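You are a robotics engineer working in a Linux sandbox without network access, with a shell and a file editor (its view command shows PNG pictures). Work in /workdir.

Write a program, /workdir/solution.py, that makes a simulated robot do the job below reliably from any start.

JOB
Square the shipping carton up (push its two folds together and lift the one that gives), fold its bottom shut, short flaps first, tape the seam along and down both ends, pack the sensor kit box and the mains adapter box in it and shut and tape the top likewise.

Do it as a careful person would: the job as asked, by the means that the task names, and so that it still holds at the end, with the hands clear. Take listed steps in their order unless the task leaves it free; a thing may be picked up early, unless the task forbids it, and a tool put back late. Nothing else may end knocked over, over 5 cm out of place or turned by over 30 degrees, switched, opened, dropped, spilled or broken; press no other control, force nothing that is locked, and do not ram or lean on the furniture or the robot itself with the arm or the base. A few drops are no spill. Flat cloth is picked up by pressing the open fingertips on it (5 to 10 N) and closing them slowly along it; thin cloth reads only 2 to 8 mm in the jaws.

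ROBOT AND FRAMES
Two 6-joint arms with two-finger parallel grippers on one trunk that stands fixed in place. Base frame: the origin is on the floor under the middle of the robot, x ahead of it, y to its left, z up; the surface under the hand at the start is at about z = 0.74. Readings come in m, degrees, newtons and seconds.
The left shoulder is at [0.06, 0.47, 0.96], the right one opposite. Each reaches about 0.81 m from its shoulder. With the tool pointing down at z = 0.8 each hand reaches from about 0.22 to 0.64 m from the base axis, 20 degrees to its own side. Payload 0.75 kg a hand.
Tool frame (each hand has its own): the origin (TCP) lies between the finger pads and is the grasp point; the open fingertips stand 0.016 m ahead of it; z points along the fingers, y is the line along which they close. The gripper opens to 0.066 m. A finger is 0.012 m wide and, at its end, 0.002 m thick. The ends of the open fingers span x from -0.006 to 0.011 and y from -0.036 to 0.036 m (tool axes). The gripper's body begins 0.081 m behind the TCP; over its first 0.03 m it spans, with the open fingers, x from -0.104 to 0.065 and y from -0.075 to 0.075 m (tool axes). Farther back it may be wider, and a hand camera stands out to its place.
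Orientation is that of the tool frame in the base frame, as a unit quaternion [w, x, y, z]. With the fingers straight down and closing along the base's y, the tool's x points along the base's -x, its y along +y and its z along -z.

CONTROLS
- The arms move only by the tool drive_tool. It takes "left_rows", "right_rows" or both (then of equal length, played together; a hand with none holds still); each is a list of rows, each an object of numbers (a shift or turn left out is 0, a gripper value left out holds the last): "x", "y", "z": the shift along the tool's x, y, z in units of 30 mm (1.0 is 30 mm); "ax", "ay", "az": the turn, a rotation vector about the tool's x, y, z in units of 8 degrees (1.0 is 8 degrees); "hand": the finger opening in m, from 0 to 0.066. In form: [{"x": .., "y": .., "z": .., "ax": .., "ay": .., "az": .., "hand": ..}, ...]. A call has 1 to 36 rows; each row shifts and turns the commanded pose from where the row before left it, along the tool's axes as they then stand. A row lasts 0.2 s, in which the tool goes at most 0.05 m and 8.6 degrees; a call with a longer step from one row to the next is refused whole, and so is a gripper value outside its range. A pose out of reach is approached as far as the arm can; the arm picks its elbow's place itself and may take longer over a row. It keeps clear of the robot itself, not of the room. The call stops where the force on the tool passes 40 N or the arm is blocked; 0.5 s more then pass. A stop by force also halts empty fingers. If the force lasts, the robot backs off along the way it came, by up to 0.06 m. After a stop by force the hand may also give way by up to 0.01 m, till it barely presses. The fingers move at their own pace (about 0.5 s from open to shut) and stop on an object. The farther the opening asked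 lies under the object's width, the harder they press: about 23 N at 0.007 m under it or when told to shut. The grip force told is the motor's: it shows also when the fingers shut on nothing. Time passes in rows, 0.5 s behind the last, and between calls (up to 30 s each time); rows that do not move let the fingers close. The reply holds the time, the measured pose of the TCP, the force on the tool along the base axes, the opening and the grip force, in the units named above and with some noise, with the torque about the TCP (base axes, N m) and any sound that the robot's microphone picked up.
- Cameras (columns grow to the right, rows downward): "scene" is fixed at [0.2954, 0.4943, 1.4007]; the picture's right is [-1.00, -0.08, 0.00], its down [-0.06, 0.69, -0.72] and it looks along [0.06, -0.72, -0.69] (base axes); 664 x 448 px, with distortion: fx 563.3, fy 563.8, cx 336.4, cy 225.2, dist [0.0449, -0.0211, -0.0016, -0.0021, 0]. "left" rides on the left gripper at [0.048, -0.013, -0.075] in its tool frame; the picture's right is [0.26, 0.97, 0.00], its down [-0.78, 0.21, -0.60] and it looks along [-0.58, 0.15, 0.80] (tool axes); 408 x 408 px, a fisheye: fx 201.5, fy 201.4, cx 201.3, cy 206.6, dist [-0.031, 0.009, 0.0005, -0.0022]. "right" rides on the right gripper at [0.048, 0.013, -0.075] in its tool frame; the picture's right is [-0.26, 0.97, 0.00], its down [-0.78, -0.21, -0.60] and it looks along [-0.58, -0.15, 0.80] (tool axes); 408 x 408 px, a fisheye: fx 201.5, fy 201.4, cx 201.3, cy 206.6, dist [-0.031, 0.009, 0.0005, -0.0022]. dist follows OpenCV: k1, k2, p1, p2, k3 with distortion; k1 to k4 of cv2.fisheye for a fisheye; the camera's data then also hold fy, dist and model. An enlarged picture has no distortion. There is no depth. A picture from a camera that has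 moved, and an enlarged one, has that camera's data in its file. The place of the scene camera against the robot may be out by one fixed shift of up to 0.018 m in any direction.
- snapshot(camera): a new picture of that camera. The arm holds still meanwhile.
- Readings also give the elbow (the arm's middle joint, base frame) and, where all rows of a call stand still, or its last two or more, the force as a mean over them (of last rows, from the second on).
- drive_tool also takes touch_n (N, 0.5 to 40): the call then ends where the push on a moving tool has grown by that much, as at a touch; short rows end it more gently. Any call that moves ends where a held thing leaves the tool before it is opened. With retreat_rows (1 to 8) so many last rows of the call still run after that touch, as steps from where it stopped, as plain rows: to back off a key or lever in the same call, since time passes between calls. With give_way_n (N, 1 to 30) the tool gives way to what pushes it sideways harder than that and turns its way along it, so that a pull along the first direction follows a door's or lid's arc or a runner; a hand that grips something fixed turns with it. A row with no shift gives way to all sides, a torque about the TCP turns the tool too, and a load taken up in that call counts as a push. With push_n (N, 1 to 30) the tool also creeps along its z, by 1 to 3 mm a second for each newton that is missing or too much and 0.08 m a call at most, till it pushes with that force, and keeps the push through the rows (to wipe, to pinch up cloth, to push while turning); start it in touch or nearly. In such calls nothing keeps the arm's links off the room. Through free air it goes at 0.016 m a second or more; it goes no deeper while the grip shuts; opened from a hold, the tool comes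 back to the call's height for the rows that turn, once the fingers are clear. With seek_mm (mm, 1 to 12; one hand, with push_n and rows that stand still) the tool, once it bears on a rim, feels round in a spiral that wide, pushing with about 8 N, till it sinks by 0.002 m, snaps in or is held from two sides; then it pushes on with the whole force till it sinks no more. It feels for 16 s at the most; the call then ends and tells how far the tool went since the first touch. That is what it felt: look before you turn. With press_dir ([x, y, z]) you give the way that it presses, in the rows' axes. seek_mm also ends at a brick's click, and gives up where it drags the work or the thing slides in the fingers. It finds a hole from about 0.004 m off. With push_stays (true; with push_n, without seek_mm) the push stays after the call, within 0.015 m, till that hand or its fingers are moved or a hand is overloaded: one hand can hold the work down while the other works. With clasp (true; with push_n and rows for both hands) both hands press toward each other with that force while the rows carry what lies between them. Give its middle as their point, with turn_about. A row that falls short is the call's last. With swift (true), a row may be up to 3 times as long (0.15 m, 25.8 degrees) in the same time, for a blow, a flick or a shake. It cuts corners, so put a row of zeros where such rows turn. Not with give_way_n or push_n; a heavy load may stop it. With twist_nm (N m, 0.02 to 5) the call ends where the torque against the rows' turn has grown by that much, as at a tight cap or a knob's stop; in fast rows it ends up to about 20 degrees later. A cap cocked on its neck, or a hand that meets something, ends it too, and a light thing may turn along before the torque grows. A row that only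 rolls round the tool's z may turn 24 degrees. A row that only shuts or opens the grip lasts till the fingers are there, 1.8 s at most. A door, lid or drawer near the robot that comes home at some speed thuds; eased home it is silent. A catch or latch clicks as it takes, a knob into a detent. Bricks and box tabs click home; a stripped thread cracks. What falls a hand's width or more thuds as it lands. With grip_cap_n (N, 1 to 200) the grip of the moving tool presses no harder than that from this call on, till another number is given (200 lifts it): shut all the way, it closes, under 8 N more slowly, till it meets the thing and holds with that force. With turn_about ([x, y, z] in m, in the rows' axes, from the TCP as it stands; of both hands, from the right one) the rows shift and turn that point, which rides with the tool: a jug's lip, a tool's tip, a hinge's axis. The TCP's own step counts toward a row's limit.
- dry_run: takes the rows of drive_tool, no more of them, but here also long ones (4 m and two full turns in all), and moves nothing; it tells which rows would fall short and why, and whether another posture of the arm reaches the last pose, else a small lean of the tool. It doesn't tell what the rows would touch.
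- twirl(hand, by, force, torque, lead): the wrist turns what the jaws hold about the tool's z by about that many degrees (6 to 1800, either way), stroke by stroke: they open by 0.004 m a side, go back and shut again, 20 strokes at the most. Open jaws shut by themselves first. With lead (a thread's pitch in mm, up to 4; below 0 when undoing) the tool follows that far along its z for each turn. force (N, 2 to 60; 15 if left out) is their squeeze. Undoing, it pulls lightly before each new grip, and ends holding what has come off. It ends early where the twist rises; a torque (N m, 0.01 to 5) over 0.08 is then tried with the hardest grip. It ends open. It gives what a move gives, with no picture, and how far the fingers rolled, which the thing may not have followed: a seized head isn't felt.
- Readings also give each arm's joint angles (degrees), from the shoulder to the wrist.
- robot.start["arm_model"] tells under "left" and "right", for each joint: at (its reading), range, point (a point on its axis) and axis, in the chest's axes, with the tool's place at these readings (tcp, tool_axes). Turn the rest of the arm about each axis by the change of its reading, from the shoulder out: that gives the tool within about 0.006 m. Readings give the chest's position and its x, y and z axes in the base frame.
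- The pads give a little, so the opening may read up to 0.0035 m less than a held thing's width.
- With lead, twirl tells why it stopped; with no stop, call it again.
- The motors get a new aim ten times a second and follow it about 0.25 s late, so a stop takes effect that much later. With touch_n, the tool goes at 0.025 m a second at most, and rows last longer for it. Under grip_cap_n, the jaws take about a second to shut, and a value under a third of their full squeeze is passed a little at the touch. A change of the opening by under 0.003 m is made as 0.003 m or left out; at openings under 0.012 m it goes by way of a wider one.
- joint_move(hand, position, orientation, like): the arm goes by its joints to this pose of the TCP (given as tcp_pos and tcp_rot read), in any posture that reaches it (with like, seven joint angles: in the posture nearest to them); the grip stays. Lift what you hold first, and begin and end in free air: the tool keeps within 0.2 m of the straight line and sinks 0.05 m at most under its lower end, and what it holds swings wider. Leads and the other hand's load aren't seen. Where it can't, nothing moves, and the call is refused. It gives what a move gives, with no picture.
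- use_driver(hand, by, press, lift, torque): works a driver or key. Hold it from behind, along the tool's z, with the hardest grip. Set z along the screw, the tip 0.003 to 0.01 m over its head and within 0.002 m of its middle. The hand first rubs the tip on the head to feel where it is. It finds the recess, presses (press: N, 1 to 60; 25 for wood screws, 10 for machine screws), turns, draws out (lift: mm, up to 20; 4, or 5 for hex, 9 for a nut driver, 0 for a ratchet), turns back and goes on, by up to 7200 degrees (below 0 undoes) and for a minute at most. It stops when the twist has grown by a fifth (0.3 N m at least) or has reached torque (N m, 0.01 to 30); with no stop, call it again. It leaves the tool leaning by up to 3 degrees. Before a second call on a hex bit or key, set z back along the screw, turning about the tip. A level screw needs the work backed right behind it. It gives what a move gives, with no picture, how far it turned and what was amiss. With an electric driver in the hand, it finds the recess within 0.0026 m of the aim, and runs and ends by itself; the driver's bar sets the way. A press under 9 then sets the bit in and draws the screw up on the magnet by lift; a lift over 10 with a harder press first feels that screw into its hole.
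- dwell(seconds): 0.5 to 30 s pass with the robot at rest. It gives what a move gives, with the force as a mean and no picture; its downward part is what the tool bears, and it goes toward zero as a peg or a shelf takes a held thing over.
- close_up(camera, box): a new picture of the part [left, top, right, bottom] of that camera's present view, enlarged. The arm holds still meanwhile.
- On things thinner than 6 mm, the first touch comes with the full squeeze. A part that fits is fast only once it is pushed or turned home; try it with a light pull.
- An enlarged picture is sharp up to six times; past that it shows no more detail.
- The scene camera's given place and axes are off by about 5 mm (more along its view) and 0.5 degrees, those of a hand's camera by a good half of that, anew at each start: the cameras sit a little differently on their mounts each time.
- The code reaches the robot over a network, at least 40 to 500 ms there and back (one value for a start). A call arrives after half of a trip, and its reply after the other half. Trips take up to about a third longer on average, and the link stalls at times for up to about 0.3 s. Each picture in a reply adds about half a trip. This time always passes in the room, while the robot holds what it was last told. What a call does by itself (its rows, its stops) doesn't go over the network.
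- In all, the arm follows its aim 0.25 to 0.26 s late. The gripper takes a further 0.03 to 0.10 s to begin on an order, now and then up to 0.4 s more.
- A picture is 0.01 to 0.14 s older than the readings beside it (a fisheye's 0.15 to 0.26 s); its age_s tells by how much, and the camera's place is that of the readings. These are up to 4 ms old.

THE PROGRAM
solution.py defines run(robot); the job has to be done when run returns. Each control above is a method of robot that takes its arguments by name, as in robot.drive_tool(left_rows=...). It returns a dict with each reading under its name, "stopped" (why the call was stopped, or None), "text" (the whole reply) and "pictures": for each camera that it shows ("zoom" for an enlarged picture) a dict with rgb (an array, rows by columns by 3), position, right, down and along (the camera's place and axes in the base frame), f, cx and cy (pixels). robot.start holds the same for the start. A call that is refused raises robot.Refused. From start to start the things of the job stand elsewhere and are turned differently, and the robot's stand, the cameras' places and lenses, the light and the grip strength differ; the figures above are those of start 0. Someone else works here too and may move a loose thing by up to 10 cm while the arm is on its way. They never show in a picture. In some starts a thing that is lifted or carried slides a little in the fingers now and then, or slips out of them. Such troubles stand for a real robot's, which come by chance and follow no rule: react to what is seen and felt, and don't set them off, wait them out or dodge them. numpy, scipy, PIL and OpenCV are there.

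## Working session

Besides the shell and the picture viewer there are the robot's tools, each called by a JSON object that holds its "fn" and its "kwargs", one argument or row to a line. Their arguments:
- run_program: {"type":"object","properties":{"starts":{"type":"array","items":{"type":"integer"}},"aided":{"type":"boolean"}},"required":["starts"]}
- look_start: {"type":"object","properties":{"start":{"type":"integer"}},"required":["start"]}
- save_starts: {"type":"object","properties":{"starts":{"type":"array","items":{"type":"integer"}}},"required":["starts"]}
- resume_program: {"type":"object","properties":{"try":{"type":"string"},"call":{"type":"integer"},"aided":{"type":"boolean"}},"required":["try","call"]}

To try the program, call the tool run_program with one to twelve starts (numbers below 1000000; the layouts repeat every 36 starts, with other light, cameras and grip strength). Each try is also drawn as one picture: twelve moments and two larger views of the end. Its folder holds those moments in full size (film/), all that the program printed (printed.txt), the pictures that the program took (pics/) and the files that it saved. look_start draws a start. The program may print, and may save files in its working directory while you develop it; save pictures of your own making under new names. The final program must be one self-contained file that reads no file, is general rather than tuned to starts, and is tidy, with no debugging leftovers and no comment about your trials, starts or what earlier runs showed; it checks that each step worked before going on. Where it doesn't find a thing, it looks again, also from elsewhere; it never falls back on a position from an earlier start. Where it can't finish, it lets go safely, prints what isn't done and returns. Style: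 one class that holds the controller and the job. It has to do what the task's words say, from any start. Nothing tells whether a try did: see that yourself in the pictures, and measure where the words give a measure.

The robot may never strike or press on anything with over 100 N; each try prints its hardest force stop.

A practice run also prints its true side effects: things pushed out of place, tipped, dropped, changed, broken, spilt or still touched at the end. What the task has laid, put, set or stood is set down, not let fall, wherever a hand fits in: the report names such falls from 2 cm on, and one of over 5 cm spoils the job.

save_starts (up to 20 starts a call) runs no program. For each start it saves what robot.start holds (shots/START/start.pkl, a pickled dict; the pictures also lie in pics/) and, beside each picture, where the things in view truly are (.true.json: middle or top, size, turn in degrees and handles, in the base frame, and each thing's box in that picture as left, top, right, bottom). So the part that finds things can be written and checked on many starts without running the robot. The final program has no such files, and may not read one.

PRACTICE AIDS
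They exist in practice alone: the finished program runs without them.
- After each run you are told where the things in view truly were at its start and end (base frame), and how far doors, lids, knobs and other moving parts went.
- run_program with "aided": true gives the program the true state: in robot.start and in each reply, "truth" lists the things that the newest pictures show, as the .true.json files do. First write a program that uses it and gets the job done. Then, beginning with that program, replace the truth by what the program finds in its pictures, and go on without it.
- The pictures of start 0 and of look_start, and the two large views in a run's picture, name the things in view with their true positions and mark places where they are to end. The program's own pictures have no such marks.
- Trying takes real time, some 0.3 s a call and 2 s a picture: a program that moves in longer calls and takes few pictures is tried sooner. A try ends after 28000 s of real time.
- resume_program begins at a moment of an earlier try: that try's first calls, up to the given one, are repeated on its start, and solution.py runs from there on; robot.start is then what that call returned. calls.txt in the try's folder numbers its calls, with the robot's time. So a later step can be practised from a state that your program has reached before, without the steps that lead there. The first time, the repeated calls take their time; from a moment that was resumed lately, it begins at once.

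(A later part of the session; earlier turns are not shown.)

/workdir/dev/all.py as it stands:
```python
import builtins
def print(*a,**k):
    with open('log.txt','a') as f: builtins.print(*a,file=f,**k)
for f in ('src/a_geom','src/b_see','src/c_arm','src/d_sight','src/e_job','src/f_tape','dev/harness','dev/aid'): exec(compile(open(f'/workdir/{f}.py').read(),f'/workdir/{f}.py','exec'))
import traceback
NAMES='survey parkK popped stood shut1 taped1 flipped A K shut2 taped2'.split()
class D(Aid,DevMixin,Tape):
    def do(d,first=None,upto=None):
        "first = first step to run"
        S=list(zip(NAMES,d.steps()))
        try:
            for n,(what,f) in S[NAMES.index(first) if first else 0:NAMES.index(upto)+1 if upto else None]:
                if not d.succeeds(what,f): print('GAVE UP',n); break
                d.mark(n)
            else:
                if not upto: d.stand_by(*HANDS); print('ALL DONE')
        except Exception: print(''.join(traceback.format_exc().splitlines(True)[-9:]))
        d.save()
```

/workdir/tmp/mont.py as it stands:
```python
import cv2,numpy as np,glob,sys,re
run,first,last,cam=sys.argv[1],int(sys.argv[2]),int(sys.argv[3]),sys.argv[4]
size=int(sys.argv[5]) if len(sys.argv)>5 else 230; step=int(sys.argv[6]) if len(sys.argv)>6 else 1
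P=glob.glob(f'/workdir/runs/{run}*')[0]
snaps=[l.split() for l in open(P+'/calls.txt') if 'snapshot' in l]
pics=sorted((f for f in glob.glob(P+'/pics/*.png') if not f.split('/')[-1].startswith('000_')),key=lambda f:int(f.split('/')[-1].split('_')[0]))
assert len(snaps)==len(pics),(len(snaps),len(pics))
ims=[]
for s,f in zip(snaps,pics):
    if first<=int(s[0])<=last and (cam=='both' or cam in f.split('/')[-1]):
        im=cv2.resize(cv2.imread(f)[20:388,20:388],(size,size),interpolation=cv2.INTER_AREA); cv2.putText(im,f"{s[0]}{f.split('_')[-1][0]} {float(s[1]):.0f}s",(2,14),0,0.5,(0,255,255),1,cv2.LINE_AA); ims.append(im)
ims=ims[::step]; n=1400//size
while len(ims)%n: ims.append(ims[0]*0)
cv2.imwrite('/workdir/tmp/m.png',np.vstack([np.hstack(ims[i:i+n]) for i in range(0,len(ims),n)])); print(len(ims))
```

```bash
cd /workdir && sed -n 700,960p solution.py
```

```text
            self.command[h] = poses[h][-1]
            if grip and h in grip:
                rows[h][0]["hand"] = float(grip[h])
        for first in range(0, len(rows[h]), 36):
            reply = self.call("drive_tool", **{h + "_rows": rows[h][first:first + 36] for h in rows}, **options)
            if reply["stopped"]:
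                for h in paths:
                    self.bumps[h].append(self.target[h])
                raise Trouble(reply["stopped"].partition(" (the")[0])
            for h in paths:
                if self.has_lost(h):
                    raise Trouble(f"the {self.held[h]['name']} has slipped out")
            if "out of reach" in reply["text"]:
                near = all(steps(self.pose(h), self.goal(h), 0.02, 10) == 1 for h in paths)
                for h in paths:
                    self.start_over(h, self.yielding(h, self.joints(h), self.push[h]) - SAG)
                if not near:
                    raise Astray("the arm can't follow its way")
                return

    def go(self, pace=0.025, grip=None, push=None, **ways):
        """Move each named hand in straight lines through a pose or a list of poses, `pace` m a row.

        `push` gives the force that a hand is to press with at its pose, or one for each of its poses."""
        ways = {h: [self.goal(h)] + ([way] if isinstance(way, tuple) else list(way)) for h, way in ways.items()}
        pushes = {h: [self.push[h], *np.broadcast_to((push or {}).get(h, self.push[h]), (len(way) - 1, 3))]
                  for h, way in ways.items()}
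        poses, forces = {h: [] for h in ways}, {h: [] for h in ways}
        for i in range(max(map(len, ways.values())) - 1):
            legs = {h: np.minimum((i, i + 1), len(way) - 1) for h, way in ways.items()}
            parts = max(steps(ways[h][a], ways[h][b], pace, min(7, 400 * pace)) for h, (a, b) in legs.items())
            for h, (a, b) in legs.items():
                poses[h] += [blend(ways[h][a], ways[h][b], (k + 1) / parts) for k in range(parts)]
                forces[h] += list(np.linspace(pushes[h][a], pushes[h][b], parts + 1)[1:])
        paths = {h: self.follow(h, poses[h], np.sign(self.target[h][4])) for h in ways}
        require(all(path is not None for path in paths.values()), "a move lies out of reach")
        self.play(paths, grip, forces)

    def shift(self, pace=0.025, grip=None, **moves):
        """Move hands by vectors, ending any push."""
        self.go(pace, grip, {h: np.zeros(3) for h in moves},
                **{h: (self.goal(h)[0] + move, self.goal(h)[1]) for h, move in moves.items()})

    def approach(self, *choices, grip=None, exactly=True):
        """Take hands through free air to the first poses of their chosen ways, and give the ways by hand."""
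        for hand, way, bend, _ in choices:
            if hand is None:
                raise Trouble("no hand can reach")
            self.swing(hand, self.inverse(hand, way[0], bend), grip)
        if exactly:
            self.settle(*(choice[0] for choice in choices))
        return {choice[0]: choice[1] for choice in choices}

    def swing(self, hand, end, grip=None):
        """Take an arm through free air to a posture; where it strays, plan anew from there."""
        for _ in range(4):
            corners, path = self.route(hand, end), []
            for a, b in zip(corners, corners[1:]):
                fine = list(zip(*self.forward(hand, np.linspace(a, b, 21))))
                parts = max(20 * max(steps(p, q, 0.04, 7.5, whole=False) for p, q in zip(fine, fine[1:])),
                            np.abs(b - a).max() / 8)
                path += list(np.linspace(a, b, int(parts * (1.3 if hand in self.held else 1)) + 2)[1:])
            self.bias[hand] = np.zeros(6)
            with suppress(Astray):
                self.play({hand: path}, None if grip is None else {hand: grip}, {hand: np.zeros(3)})
            if np.abs(self.joints(hand) - end).max() < 25 and np.abs(self.target[hand] - end).max() < 0.1:
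                break
            self.start_over(hand, -SAG)
        else:
            raise Astray("the arm can't follow its way")
        if not self.in_step[hand] or np.linalg.norm(self.pose(hand)[0] - self.goal(hand)[0]) > 0.015:
            p, R = self.command[hand]
            x, y, z, w = Rotation.from_matrix(R).as_quat().tolist()
            with suppress(self.robot.Refused):
                self.call("joint_move", hand=hand, position=p.tolist(), orientation=[w, x, y, z],
                          like=list(self.state[hand + "_joint angles"]))
                self.in_step[hand] = True

    def settle(self, *hands, within=0.002):
        """Take out what the soft joints lag behind their aim, in free air."""
        for _ in range(4):
            off = [h for h in hands if np.linalg.norm(self.pose(h)[0] - self.goal(h)[0]) > within]
            if not off:
                break
            for h in off:
                short = self.target[h] - self.joints(h)
                self.bias[h] = np.clip(self.bias[h] + 0.7 * short, -2, 2)
                self.trend[h] = np.clip(self.trend[h] + short / 0.2, -1, 1)
            self.play({h: [self.target[h]] * 2 for h in off})

    def grip(self, **widths):
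        self.call("drive_tool", **{h + "_rows": [{"hand": float(w)}] for h, w in widths.items()})

    def release(self, hand, width=0.066):
        self.grip(**{hand: width})
        self.let_go(hand)

    def let_go(self, hand):
        self.held.pop(hand, None)
        self.working_point[hand] = TIP * Z

    def back_off(self):
        """Draw both hands back and up from whatever they touch, as far as they can go."""
        close = [h for h in HANDS if self.tips(h)[2] < TABLE + 0.22 or self.clearance(h, self.target[h]) < 0.025]
        for (back, up), h in product(((0.03, 0), (0.01, 0.025), (0, 0.03)), sorted(close, key=lambda h: -self.tips(h)[2])):
            with suppress(Trouble):
                self.shift(0.012, **{h: up * Z - back * self.goal(h)[1][:, 2]})

    # ---- looking

    def look(self, hand):
        picture = self.call("snapshot", camera=hand)["pictures"][hand]
        q, (p, R) = self.reading(hand)
        y = self.opening(hand) / 2
        mate = HANDS[hand == "left"]
        fingers = [(0.002, s * (y + out), z, r) for s in (-1, 1)
                   for out, z, r in ((0.001, 0.011, 0.008), (0.004, 0, 0.011), (0.008, -0.013, 0.015),
                                     (0.013, -0.028, 0.02), (0.022, -0.04, 0.026), (0.02, -0.06, 0.026))]
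        view = {key: picture[key] for key in ("f", "fy", "cx", "cy", "dist")}
        view.update(hand=hand, reading=(q, (p, R)), colour=cv2.GaussianBlur(picture["rgb"].astype("f4"), (0, 0), 0.7) + 12,
                    camera=((picture["position"] - p) @ R, np.array([picture[k] for k in ("right", "down", "along")]) @ R),
                    fingers=np.array(fingers), mate=self.spheres(mate, self.joints(mate)))
        return self.placed(view)

    def placed(self, view):
        """A view with its camera and the robot's outline where the calibration now puts them."""
        hand, (q, pose) = view["hand"], view["reading"]
        p, R = self.corrected(hand, q, pose)
        axes, shifts = self.levers(hand, q + self.offset[hand], TIP * Z)
        slopes = np.zeros((6, 2, 6))
        slopes[:, HANDS.index(hand)] = np.hstack([axes, np.radians(shifts)]).T
        centres, radii = view["mate"]
        return dict(view, position=p + R @ (view["camera"][0] + self.mount[hand]), axes=view["camera"][1] @ R.T,
                    tips=p + TIP * R[:, 2], slopes=slopes.reshape(6, 12),
                    robot=(np.vstack([p + view["fingers"][:, :3] @ R.T, centres]), np.r_[view["fingers"][:, 3], radii + 0.008]))

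    def watch(self, hand, point, attitudes, distance):
        """Look at a point from the first of the (yaw, pitch, roll) attitudes that can be had, or else from the shoulder."""
        tools = [aim(*attitude) for attitude in attitudes]
        tools += [aim(bearing(point - self.shoulder[hand]), pitch) for pitch in (55, 70, 38)]
        options = [(hand, [tips_at(point - R[:, 2] * distance, R)], 0.9 ** k) for k, R in enumerate(tools)]
        self.approach(self.choose(options, width=0.066), grip=0.066, exactly=False)
        return self.look(hand)

    def overview(self, hand, pitches=(92, 66)):
        """Look over a hand's half of the table."""
        y = 0.14 if hand == "left" else -0.3
        spots = [(vec(0.34 + (92 - pitch) * 0.0015, y, 1.05), pitch) for pitch in pitches]
        return [self.watch(hand, spot, [(0, pitch), (0, pitch - 8), (0, pitch + 8)], 0) for spot, pitch in spots]

    def fit(self, views, shape, guess, scatter, reaches=(20, 8, 4)):
        """Fit a shape's values and corrections of the joint offsets, whose common covariance is `scatter`."""
        n = len(guess)
        slopes = block_diag(np.eye(n), np.vstack([view["slopes"] for view in views]))
        noise = np.r_[np.zeros(n), np.tile([0.25] * 3 + [0.001] * 3, len(views))]
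        prior, spread = np.r_[guess, np.zeros(6 * len(views))], slopes @ scatter @ slopes.T + np.diag(noise ** 2)
        values, left, quality = align(views, shape, prior, spread, reaches)
        gain = np.linalg.solve(spread, slopes @ scatter).T
        return np.r_[guess, np.zeros(12)] + gain @ (values - prior), scatter - gain @ (spread - left) @ gain.T, quality

    def locate(self, views, shape, guess, spread):
        """A shape's values near a guess, and the share of its outline that shows there."""
        values, _, quality = self.fit(views, shape, guess, block_diag(np.diag(spread) ** 2, self.doubt))
        return values[:-12], quality

    def shape_of(self, name, floor, lie):
        if name == GUN:
            axes, height = LIES[lie]
            return lambda v: gun_shape(vec(v[0], v[1], TABLE + height), turn(2, v[2]) @ axes)
        if name == PACK:
            return pack_shape
        return box_shape(name, floor, carton_shape(self.stance)(self.carton_state()[1])[0] if self.stance == "upright" else ())

    def search(self, name, views, floor=TABLE, enough=0.48):
        """Where on the table or the deck a thing shows in some views; None if it doesn't."""
        best, merit = None, 0
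        for guess, score in candidates(views, name, floor):
            for end, lie in product((0,) if name in BOXES else (0, 180), LIES if name == GUN else [self.lie]):
                values, quality = self.locate(views, self.shape_of(name, floor, lie), guess + (0, 0, end), (0.012, 0.012, 5))
                on_deck = gap_to(self.solids["deck"], vec(*values[:2], DECK - 0.01)) < 0
                if on_deck == (floor == DECK) and score > 0.12 and quality > enough and score * quality ** 2 > merit:
                    best, merit, self.lie = values, score * quality ** 2, lie
        return best

    def note_place(self, name, values, floor=TABLE):
        """Keep a thing's place (x, y, yaw) and keep clear of it."""
        x, y, yaw = values
        height = {GUN: LIES[self.lie][1], PACK: 0.007}.get(name, 0.02)
        centre, R = vec(x, y, floor + height), turn(2, yaw)
        self.things[name] = centre, wrap(yaw)
        if name == GUN:
            R = R @ LIES[self.lie][0]
            self.solids[GUN] = block(centre + R @ (0.157, 0.018, 0), (0.172, 0.127, 0.058), R)
            self.solids["handle"] = block(centre, (0.14, 0.03, 0.04), R)
        else:
            self.solids[name] = block(centre, (0.36, 0.25, 0.014) if name == PACK else BOXES[name], R)

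    def find(self, name, views=(), enough=0.48):
        """Find a thing in the views at hand, or else in new ones from elsewhere."""
        for pitches in (None, (92, 66), (80, 55)):
            if pitches:
                views = self.overview("left", pitches) + self.overview("right", pitches)
            for floor in (TABLE, DECK) if name in BOXES else (TABLE,):
                if views and (values := self.search(name, views, floor, enough)) is not None:
                    return self.note_place(name, values, floor)
        raise Trouble(f"can't find the {name}")

    def recheck(self, name, views, enough=0.55):
        """Look for a thing where it was, or else all over the table; tell by how much its place has changed."""
        before, yaw = self.things[name]
        floor = DECK if before[2] > DECK else TABLE
        values, quality = self.locate(views, self.shape_of(name, floor, self.lie), (*before[:2], yaw), (0.008, 0.008, 4))
        if quality > enough:
            self.note_place(name, values, floor)
        else:
            self.find(name, views)
        centre, now = self.things[name]
        return np.linalg.norm(centre - before) + 0.001 * abs(wrap(now - yaw))

    # ---- getting ready

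    def calibrate(self, views):
        """Find the joints' offsets from how the flat carton shows in one view after another."""
        scatter = None
        for view in views:
            view, quality = self.placed(view), 0
            if scatter is not None:
                values, narrowed, quality = self.fit([view], pack_shape, place, scatter, (30, 14, 7, 4))
            if quality < 0.38 and (guess := self.search(PACK, [view], enough=0.3)) is not None:
                fresh = block_diag(np.diag([0.04, 0.04, 8]) ** 2, self.doubt)
                values, narrowed, quality = self.fit([view], pack_shape, guess, fresh)
            if quality >= 0.38:
                place, scatter, self.doubt = values[:3], narrowed, narrowed[3:, 3:]
                self.note_place(PACK, place)
                for hand, change in zip(HANDS, values[3:].reshape(2, 6)):
                    self.offset[hand] = self.offset[hand] + change
                    self.target[hand] = self.target[hand] + change

    def map_table(self, views):
        """Find the table's near edge and what else stands on the table."""
        matches, sights = zip(*(chart(view, "table", TABLE) for view in views))
        free = np.any([cv2.medianBlur(match.astype(np.float32), 5) > 0.38 for match in matches], 0)
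        seen = np.any(sights, 0)
        share = free.sum(1) / np.maximum(seen.sum(1), 20)
        self.edge = GRID[np.argmax(share > 0.5), 0, 0]
        other = seen & ~free & (GRID[..., 0] > self.edge + 0.02)
        for name in (KIT, ADAPTER, GUN, "handle"):
            other &= gap_to(self.solids[name], GRID + Z * (TABLE + 0.02)) > (0.012 if name in BOXES else 0.03)
        tall = cv2.morphologyEx(other.astype(np.uint8), cv2.MORPH_OPEN, np.ones((9, 9), np.uint8)) > 0
        fronts = np.where(tall, GRID[..., 0], 1.0).min(0)
        first = 0
        for j in range(1, len(fronts) + 1):
            if j == len(fronts) or np.ptp(fronts[first:j + 1]) > 0.02:
                x, (y0, y1) = fronts[first:j].min(), GRID[0, [first, j - 1], 1]
                if x < self.edge + 0.5:
                    self.solids[f"clutter {j}"] = block((x + 0.2, (y0 + y1) / 2, TABLE), (0.43, y1 - y0 + 0.03, 0.26))
                first = j
        self.solids["back"] = block((self.edge + 0.65, 0, TABLE), (0.3, 1.6, 0.62))
        del self.solids["unknown"]

    def survey(self):
```

```bash
cd /workdir && python tmp/mont.py 125_start150 262 349 both 340 && cp tmp/m.png tmp/m150.png; python tmp/mont.py 125_start154 255 335 right 340 && cp tmp/m.png tmp/m154.png; python tmp/mont.py 125_start171 185 245 right 340 && cp tmp/m.png tmp/m171.png; cat runs/125_start171/pics/250_right.json; echo; awk '$1>=186 && $1<=225 {printf "%s:%s:%s ", $1,$2,$4}' runs/125_start171/calls.txt; echo;  awk '$1>=262 && $1<=320 {printf "%s:%s:%s ", $1,$2,$4}' runs/125_start154/calls.txt; ls runs/125_start171 runs/124_start174; cat tmp/t1.py; cat go.sh
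```

```text
12
28
16
{"position": [0.2928, -0.287, 1.1415], "right": [0.3119, 0.9499, -0.0216], "down": [0.7931, -0.2478, 0.5564], "along": [0.5232, -0.1906, -0.8306], "f": 201.5, "cx": 201.3, "cy": 206.6, "fy": 201.4, "dist": [-0.031, 0.009, 0.0005, -0.0022], "model": "fisheye", "age_s": 0.175}
186:392.9:drive_tool 187:394.1:drive_tool 188:396.4:drive_tool 189:399.6:drive_tool 190:399.9:snapshot 191:402.7:drive_tool 192:403.1:snapshot 193:407.2:drive_tool 194:413.3:drive_tool 195:414.5:drive_tool 196:414.8:snapshot 197:415.4:snapshot 198:417.0:drive_tool 199:418.3:drive_tool 200:419.6:drive_tool 201:421.0:drive_tool 202:422.2:drive_tool 203:423.5:drive_tool 204:425.3:drive_tool 205:434.1:drive_tool 206:440.4:drive_tool 207:441.9:drive_tool 208:445.1:drive_tool 209:446.2:joint_move 210:446.5:snapshot 211:448.3:drive_tool 212:448.7:snapshot 213:454.9:drive_tool 214:455.9:joint_move 215:456.3:snapshot 216:458.1:drive_tool 217:458.4:snapshot 218:460.3:drive_tool 219:460.7:snapshot 220:462.5:drive_tool 221:462.8:snapshot 222:470.6:drive_tool 223:471.0:snapshot 224:472.9:drive_tool 225:473.2:snapshot 
262:516.9:drive_tool 263:517.2:snapshot 264:518.9:drive_tool 265:522.5:drive_tool 266:524.3:drive_tool 267:526.7:drive_tool 268:527.0:snapshot 269:529.8:drive_tool 270:530.1:snapshot 271:532.7:drive_tool 272:533.1:snapshot 273:536.1:drive_tool 274:536.4:snapshot 275:539.0:drive_tool 276:539.3:snapshot 277:541.9:drive_tool 278:542.2:snapshot 279:543.9:drive_tool 280:544.2:snapshot 281:546.2:drive_tool 282:546.5:snapshot 283:548.1:drive_tool 284:548.4:snapshot 285:549.9:drive_tool 286:551.9:drive_tool 287:553.7:drive_tool 288:555.5:drive_tool 289:557.8:drive_tool 290:561.8:drive_tool 291:570.0:drive_tool 292:574.1:drive_tool 293:575.9:drive_tool 294:580.7:drive_tool 295:582.1:drive_tool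 296:585.1:drive_tool 297:586.1:joint_move 298:586.4:snapshot 299:588.2:drive_tool 300:588.5:snapshot 301:596.0:drive_tool 302:597.0:joint_move 303:597.3:snapshot 304:599.1:drive_tool 305:599.4:snapshot 306:601.2:drive_tool 307:601.5:snapshot 308:603.3:drive_tool 309:603.6:snapshot 310:610.6:drive_tool 311:610.9:snapshot 312:612.6:drive_tool 313:612.9:snapshot 314:614.2:drive_tool 315:614.5:snapshot 316:616.3:drive_tool 317:616.6:snapshot 318:623.3:drive_tool 319:623.6:snapshot 320:625.3:drive_tool runs/124_start174:
calls.txt
film
film.png
log.txt
marks.pkl
pics
printed.txt
solution.py
views.pkl

runs/125_start171:
calls.txt
film
film.png
pics
printed.txt
solution.py
import pickle,glob
exec(open('/workdir/dev/all.py').read())
class F: start=pickle.load(open('/workdir/shots/0/start.pkl','rb'))
def load(run,name):
    d=D(F); M=pickle.load(open(sorted(glob.glob(f'/workdir/runs/{run}*/marks.pkl'),key=len)[0],'rb')); t=[k for k in M if M[k]['_name']==name][-1]; d.__dict__.update(pickle.loads(M[t]['d'])); return d
print=builtins.print
def why(d,options,ignore,width,bends=(1,-1),top=4):
    out=[]
    for k,(h,way,m) in enumerate(options):
        for bend in bends:
            p=d.follow(h,between(way),bend)
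            if p is not None:
                g={n:round(1000*d.clearance(h,p,['mate',*[i for i in ignore if i in('table','load')]]+[x for x in d.solids if x!=n],width).min()) for n in ['-']+list(d.solids) if n not in ignore}
                out.append((min(g.values()),h,k,bend,round(d.spare(h,p),1),{n:v for n,v in g.items() if v<6 and (n=='-' or v<g['-'])}))
    print('  reachable',len(out),'of',len(options))
    for o in sorted(out,key=lambda o:-o[0])[:top]: print('   ',o)
def spy(d):
    old=d.choose
    def choose(options,ignore=(),width=None,bends=(1,-1)):
        r=old(options,ignore,width,bends)
        if r[0] is None: why(d,options,ignore,width,bends)
        return r
    d.choose=choose
def solids(d):
    for k,s in d.solids.items(): print('   ',k,(s[0]-s[1])[:2].round(3),(s[0]+s[1])[:2].round(3))
#!/bin/bash
# go.sh SRC FIRST UPTO [verbose] [pre python] [post python]
cat > /workdir/solution.py <<F
exec(open('/workdir/dev/all.py').read())
def run(robot):
    d=D(robot); d.dev_init(${1:+'$1'}); d.verbose=tuple('$4'.split())
    $5
    d.do('$2','$3')
    $6
F
mkdir -p /workdir/hist; cat /workdir/src/*.py > /workdir/hist/$(date +%d%H%M%S).py
```

View /workdir/tmp/m150.png

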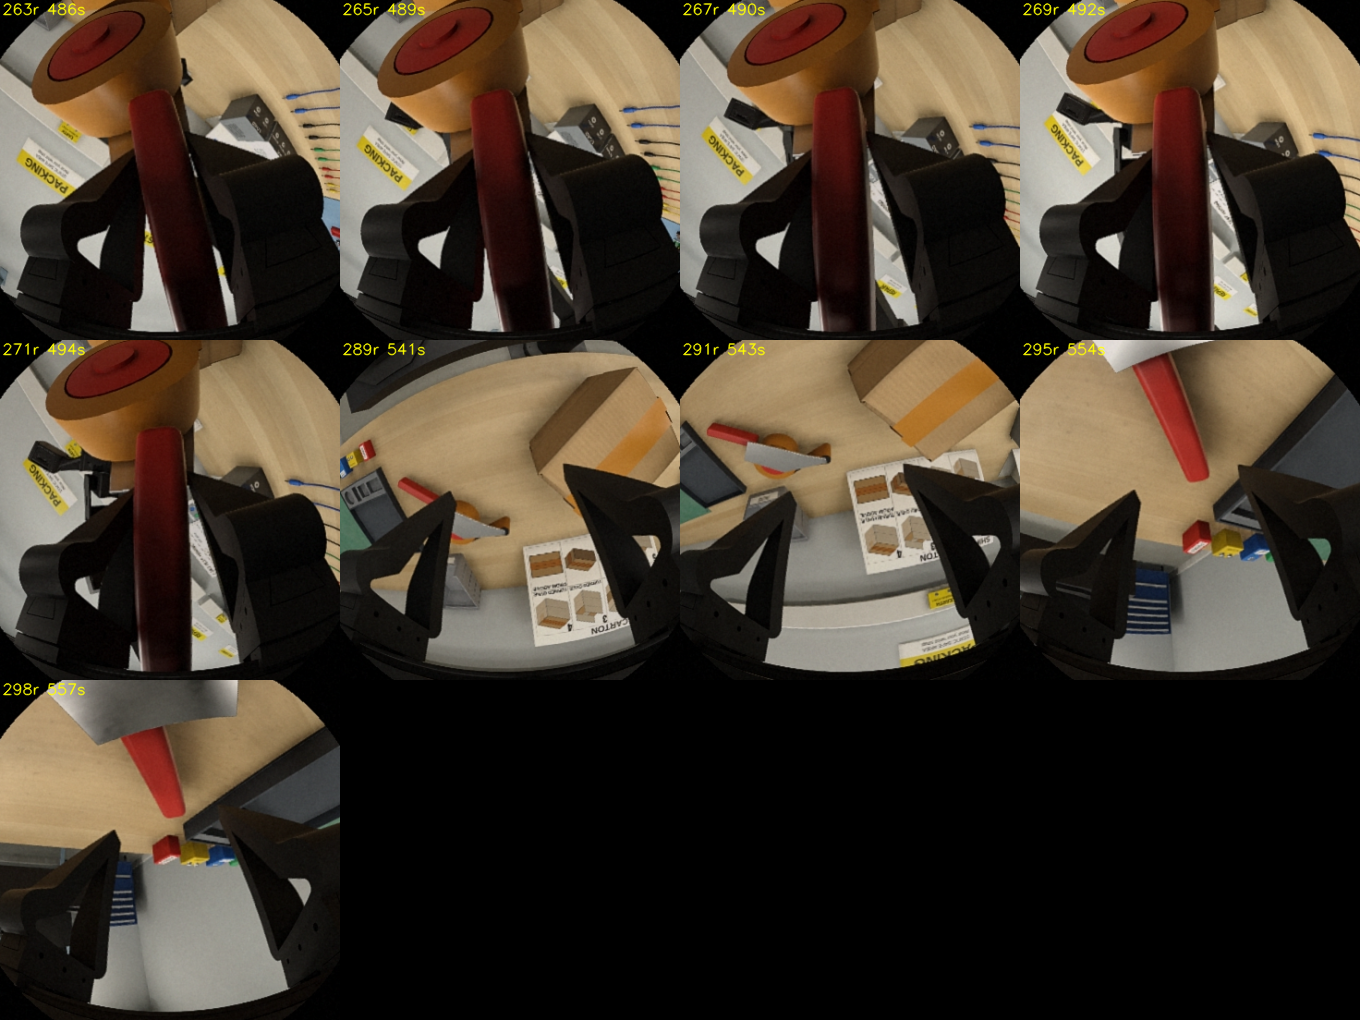

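View /workdir/tmp/m154.png

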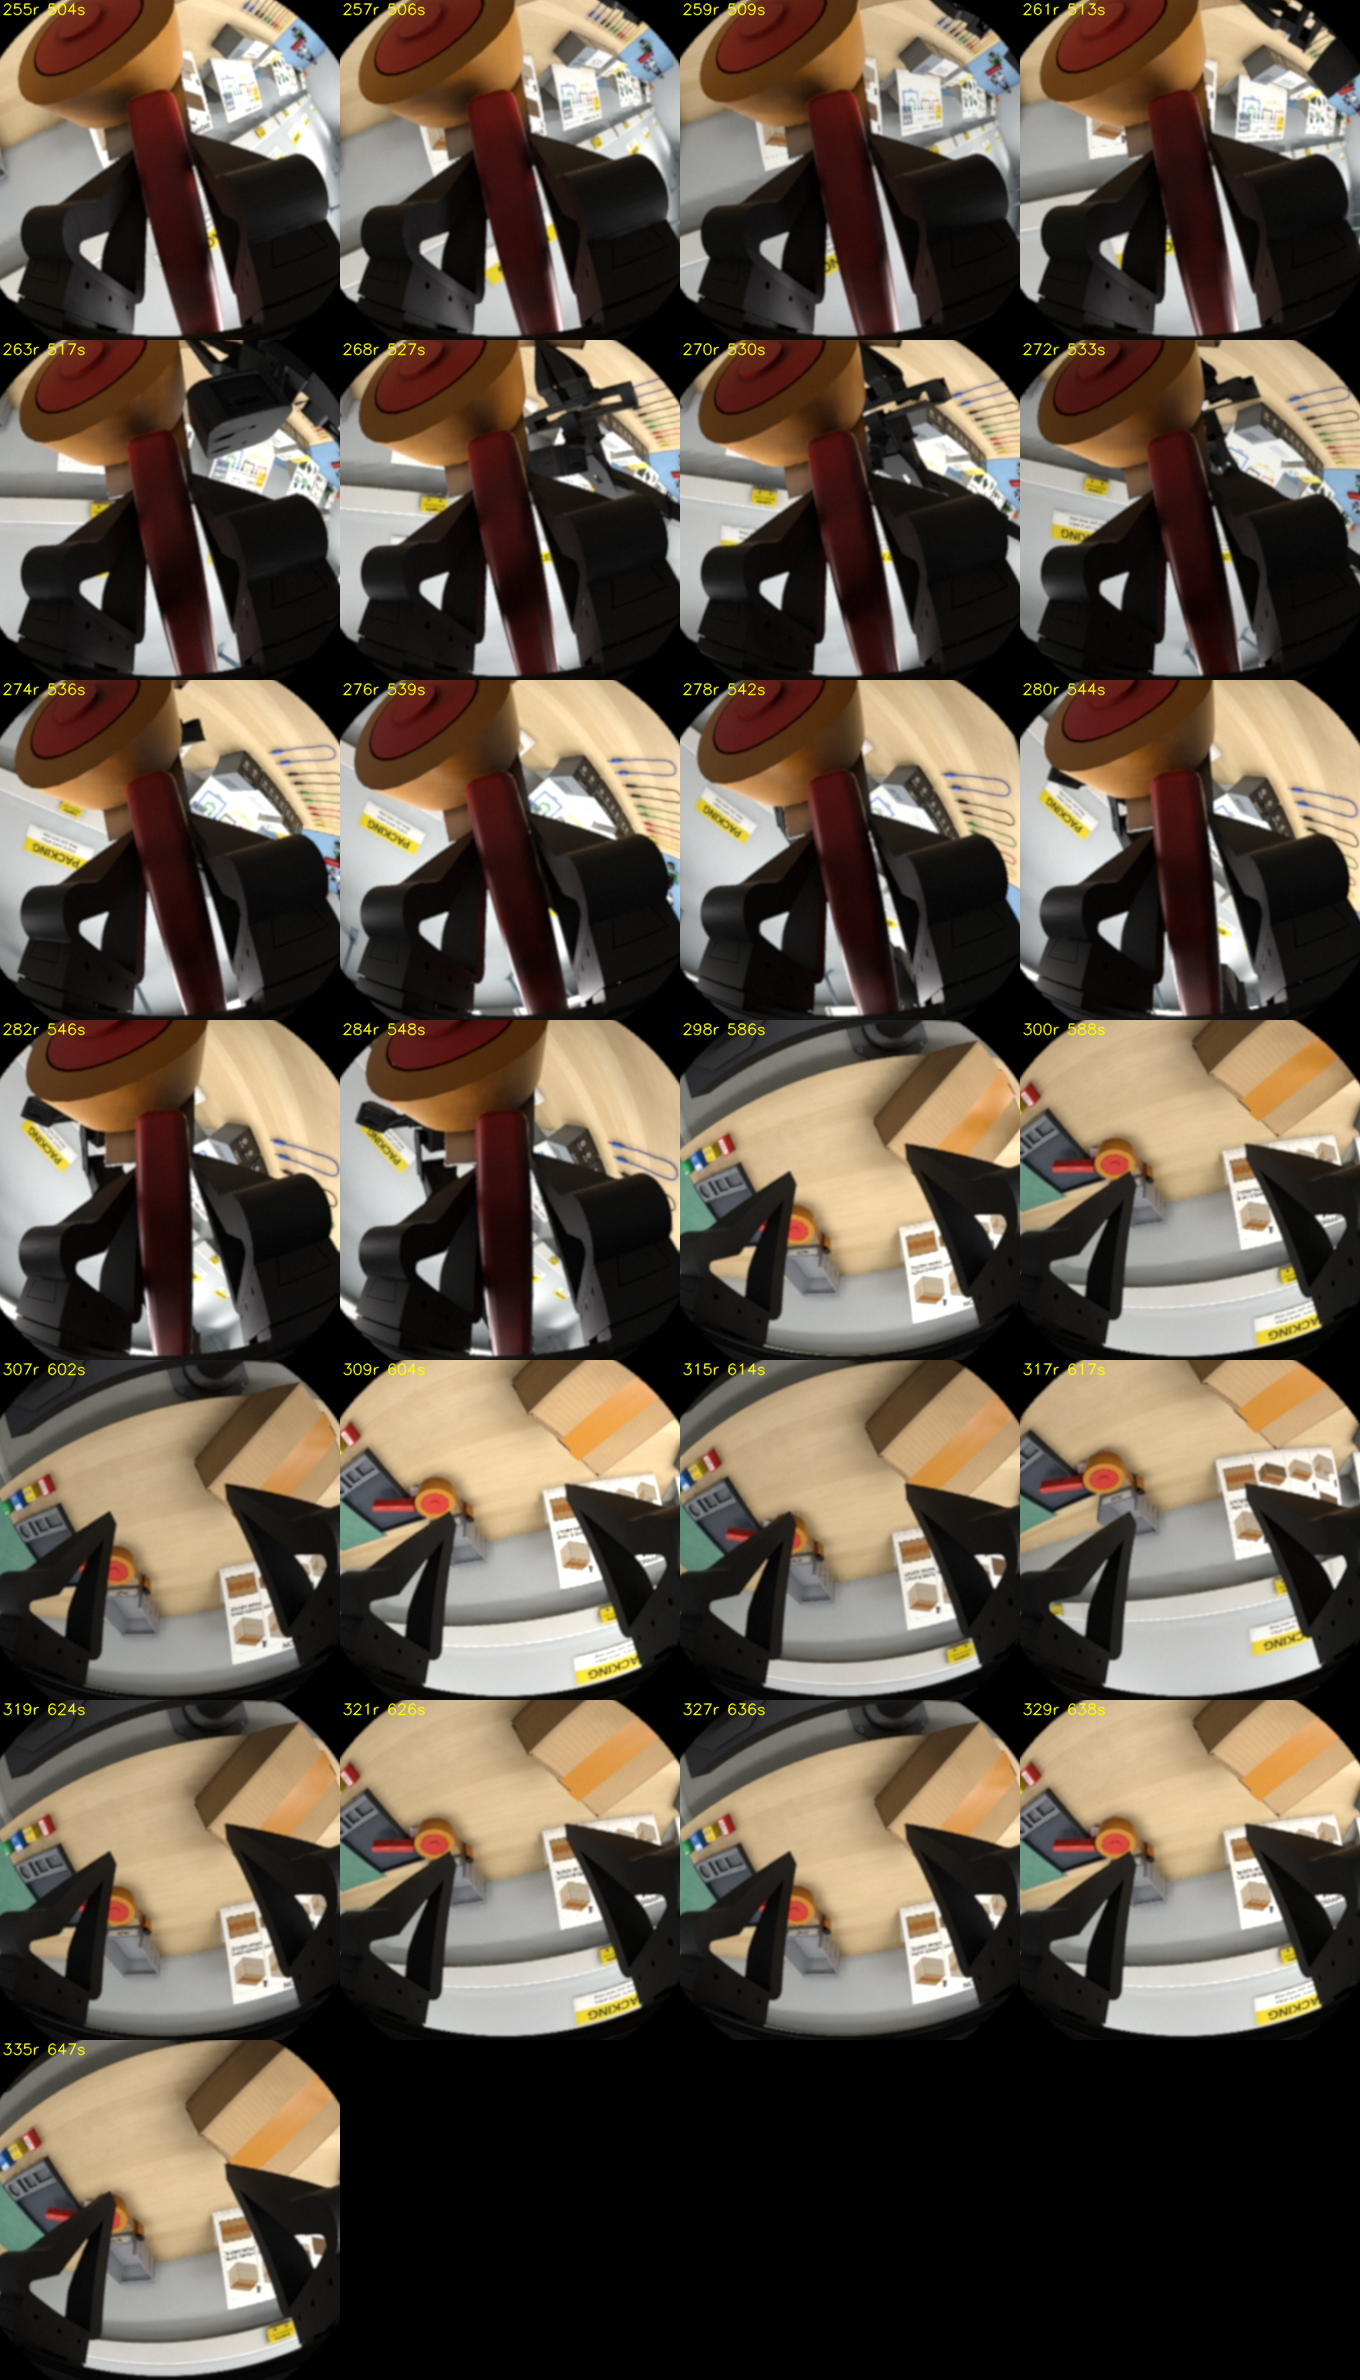

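View /workdir/tmp/m171.png

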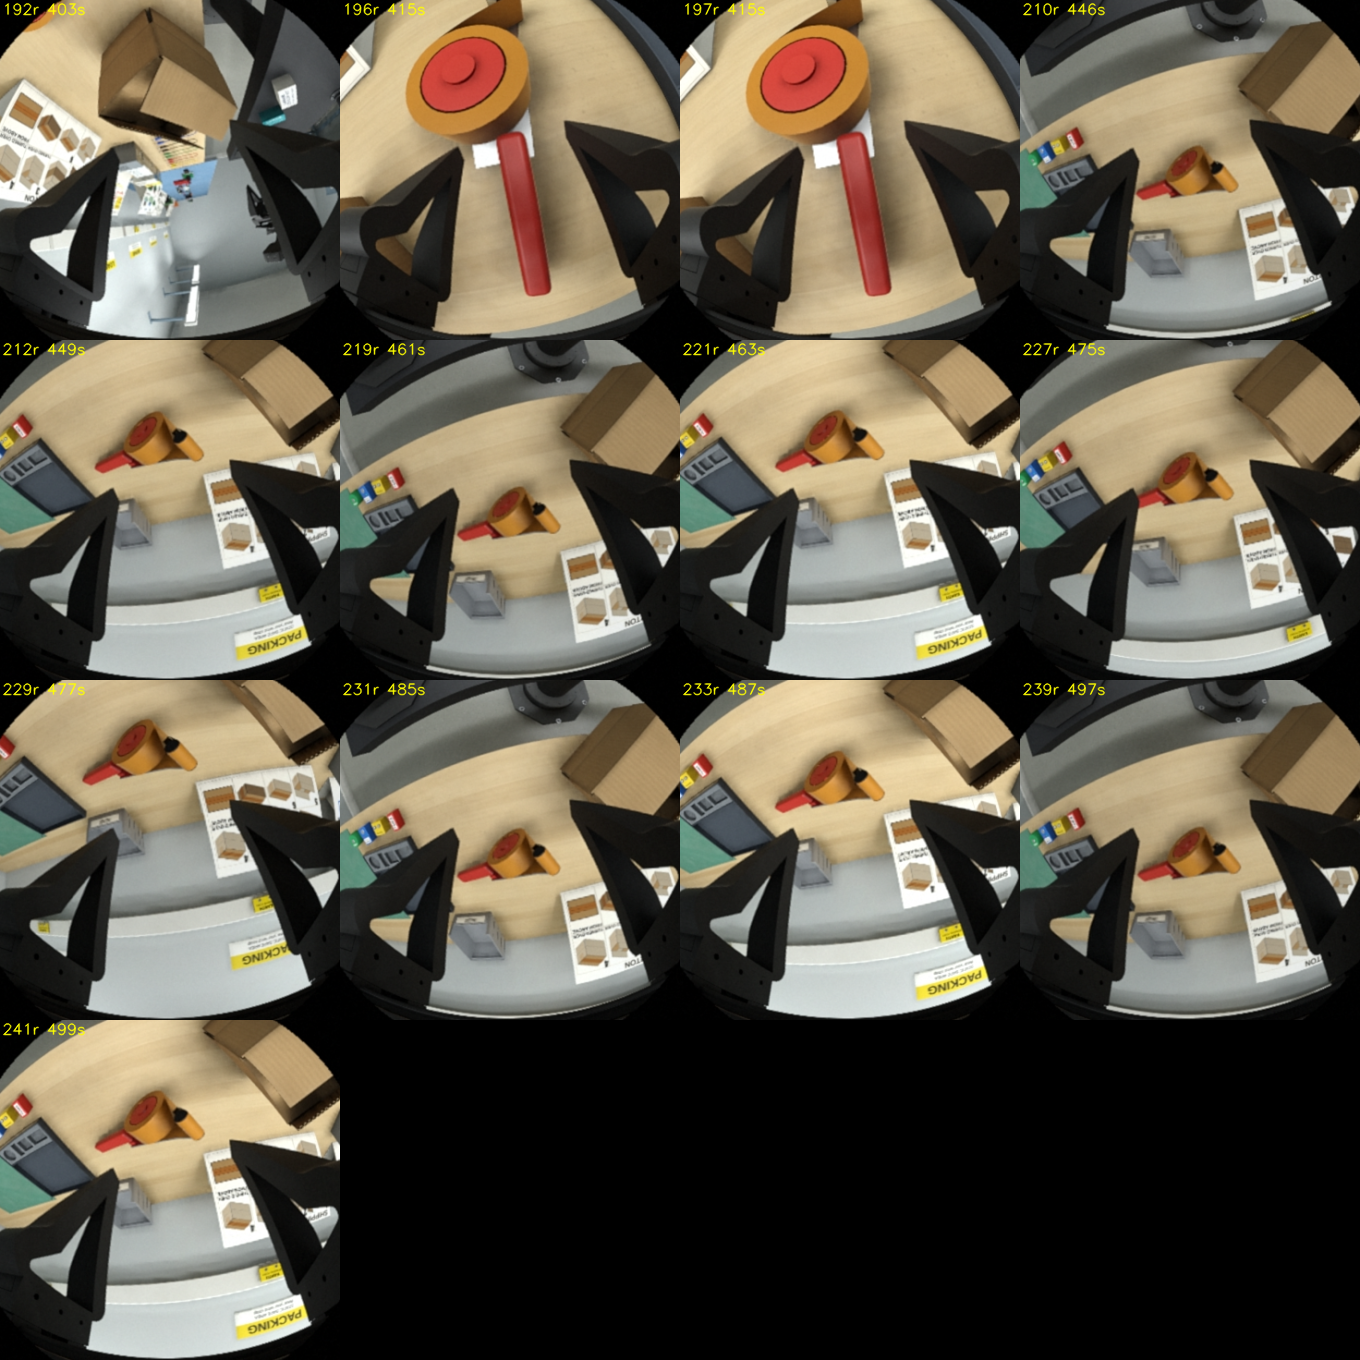

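{"fn": "save_starts", "kwargs": {
  "starts": [150,154,171,174]
}}

```text
shots/150: start.pkl, pics/000_scene.true.json, pics/000_right.true.json, pics/000_left.true.json
shots/154: start.pkl, pics/000_scene.true.json, pics/000_right.true.json, pics/000_left.true.json
shots/171: start.pkl, pics/000_scene.true.json, pics/000_right.true.json, pics/000_left.true.json
shots/174: start.pkl, pics/000_scene.true.json, pics/000_right.true.json, pics/000_left.true.json
```

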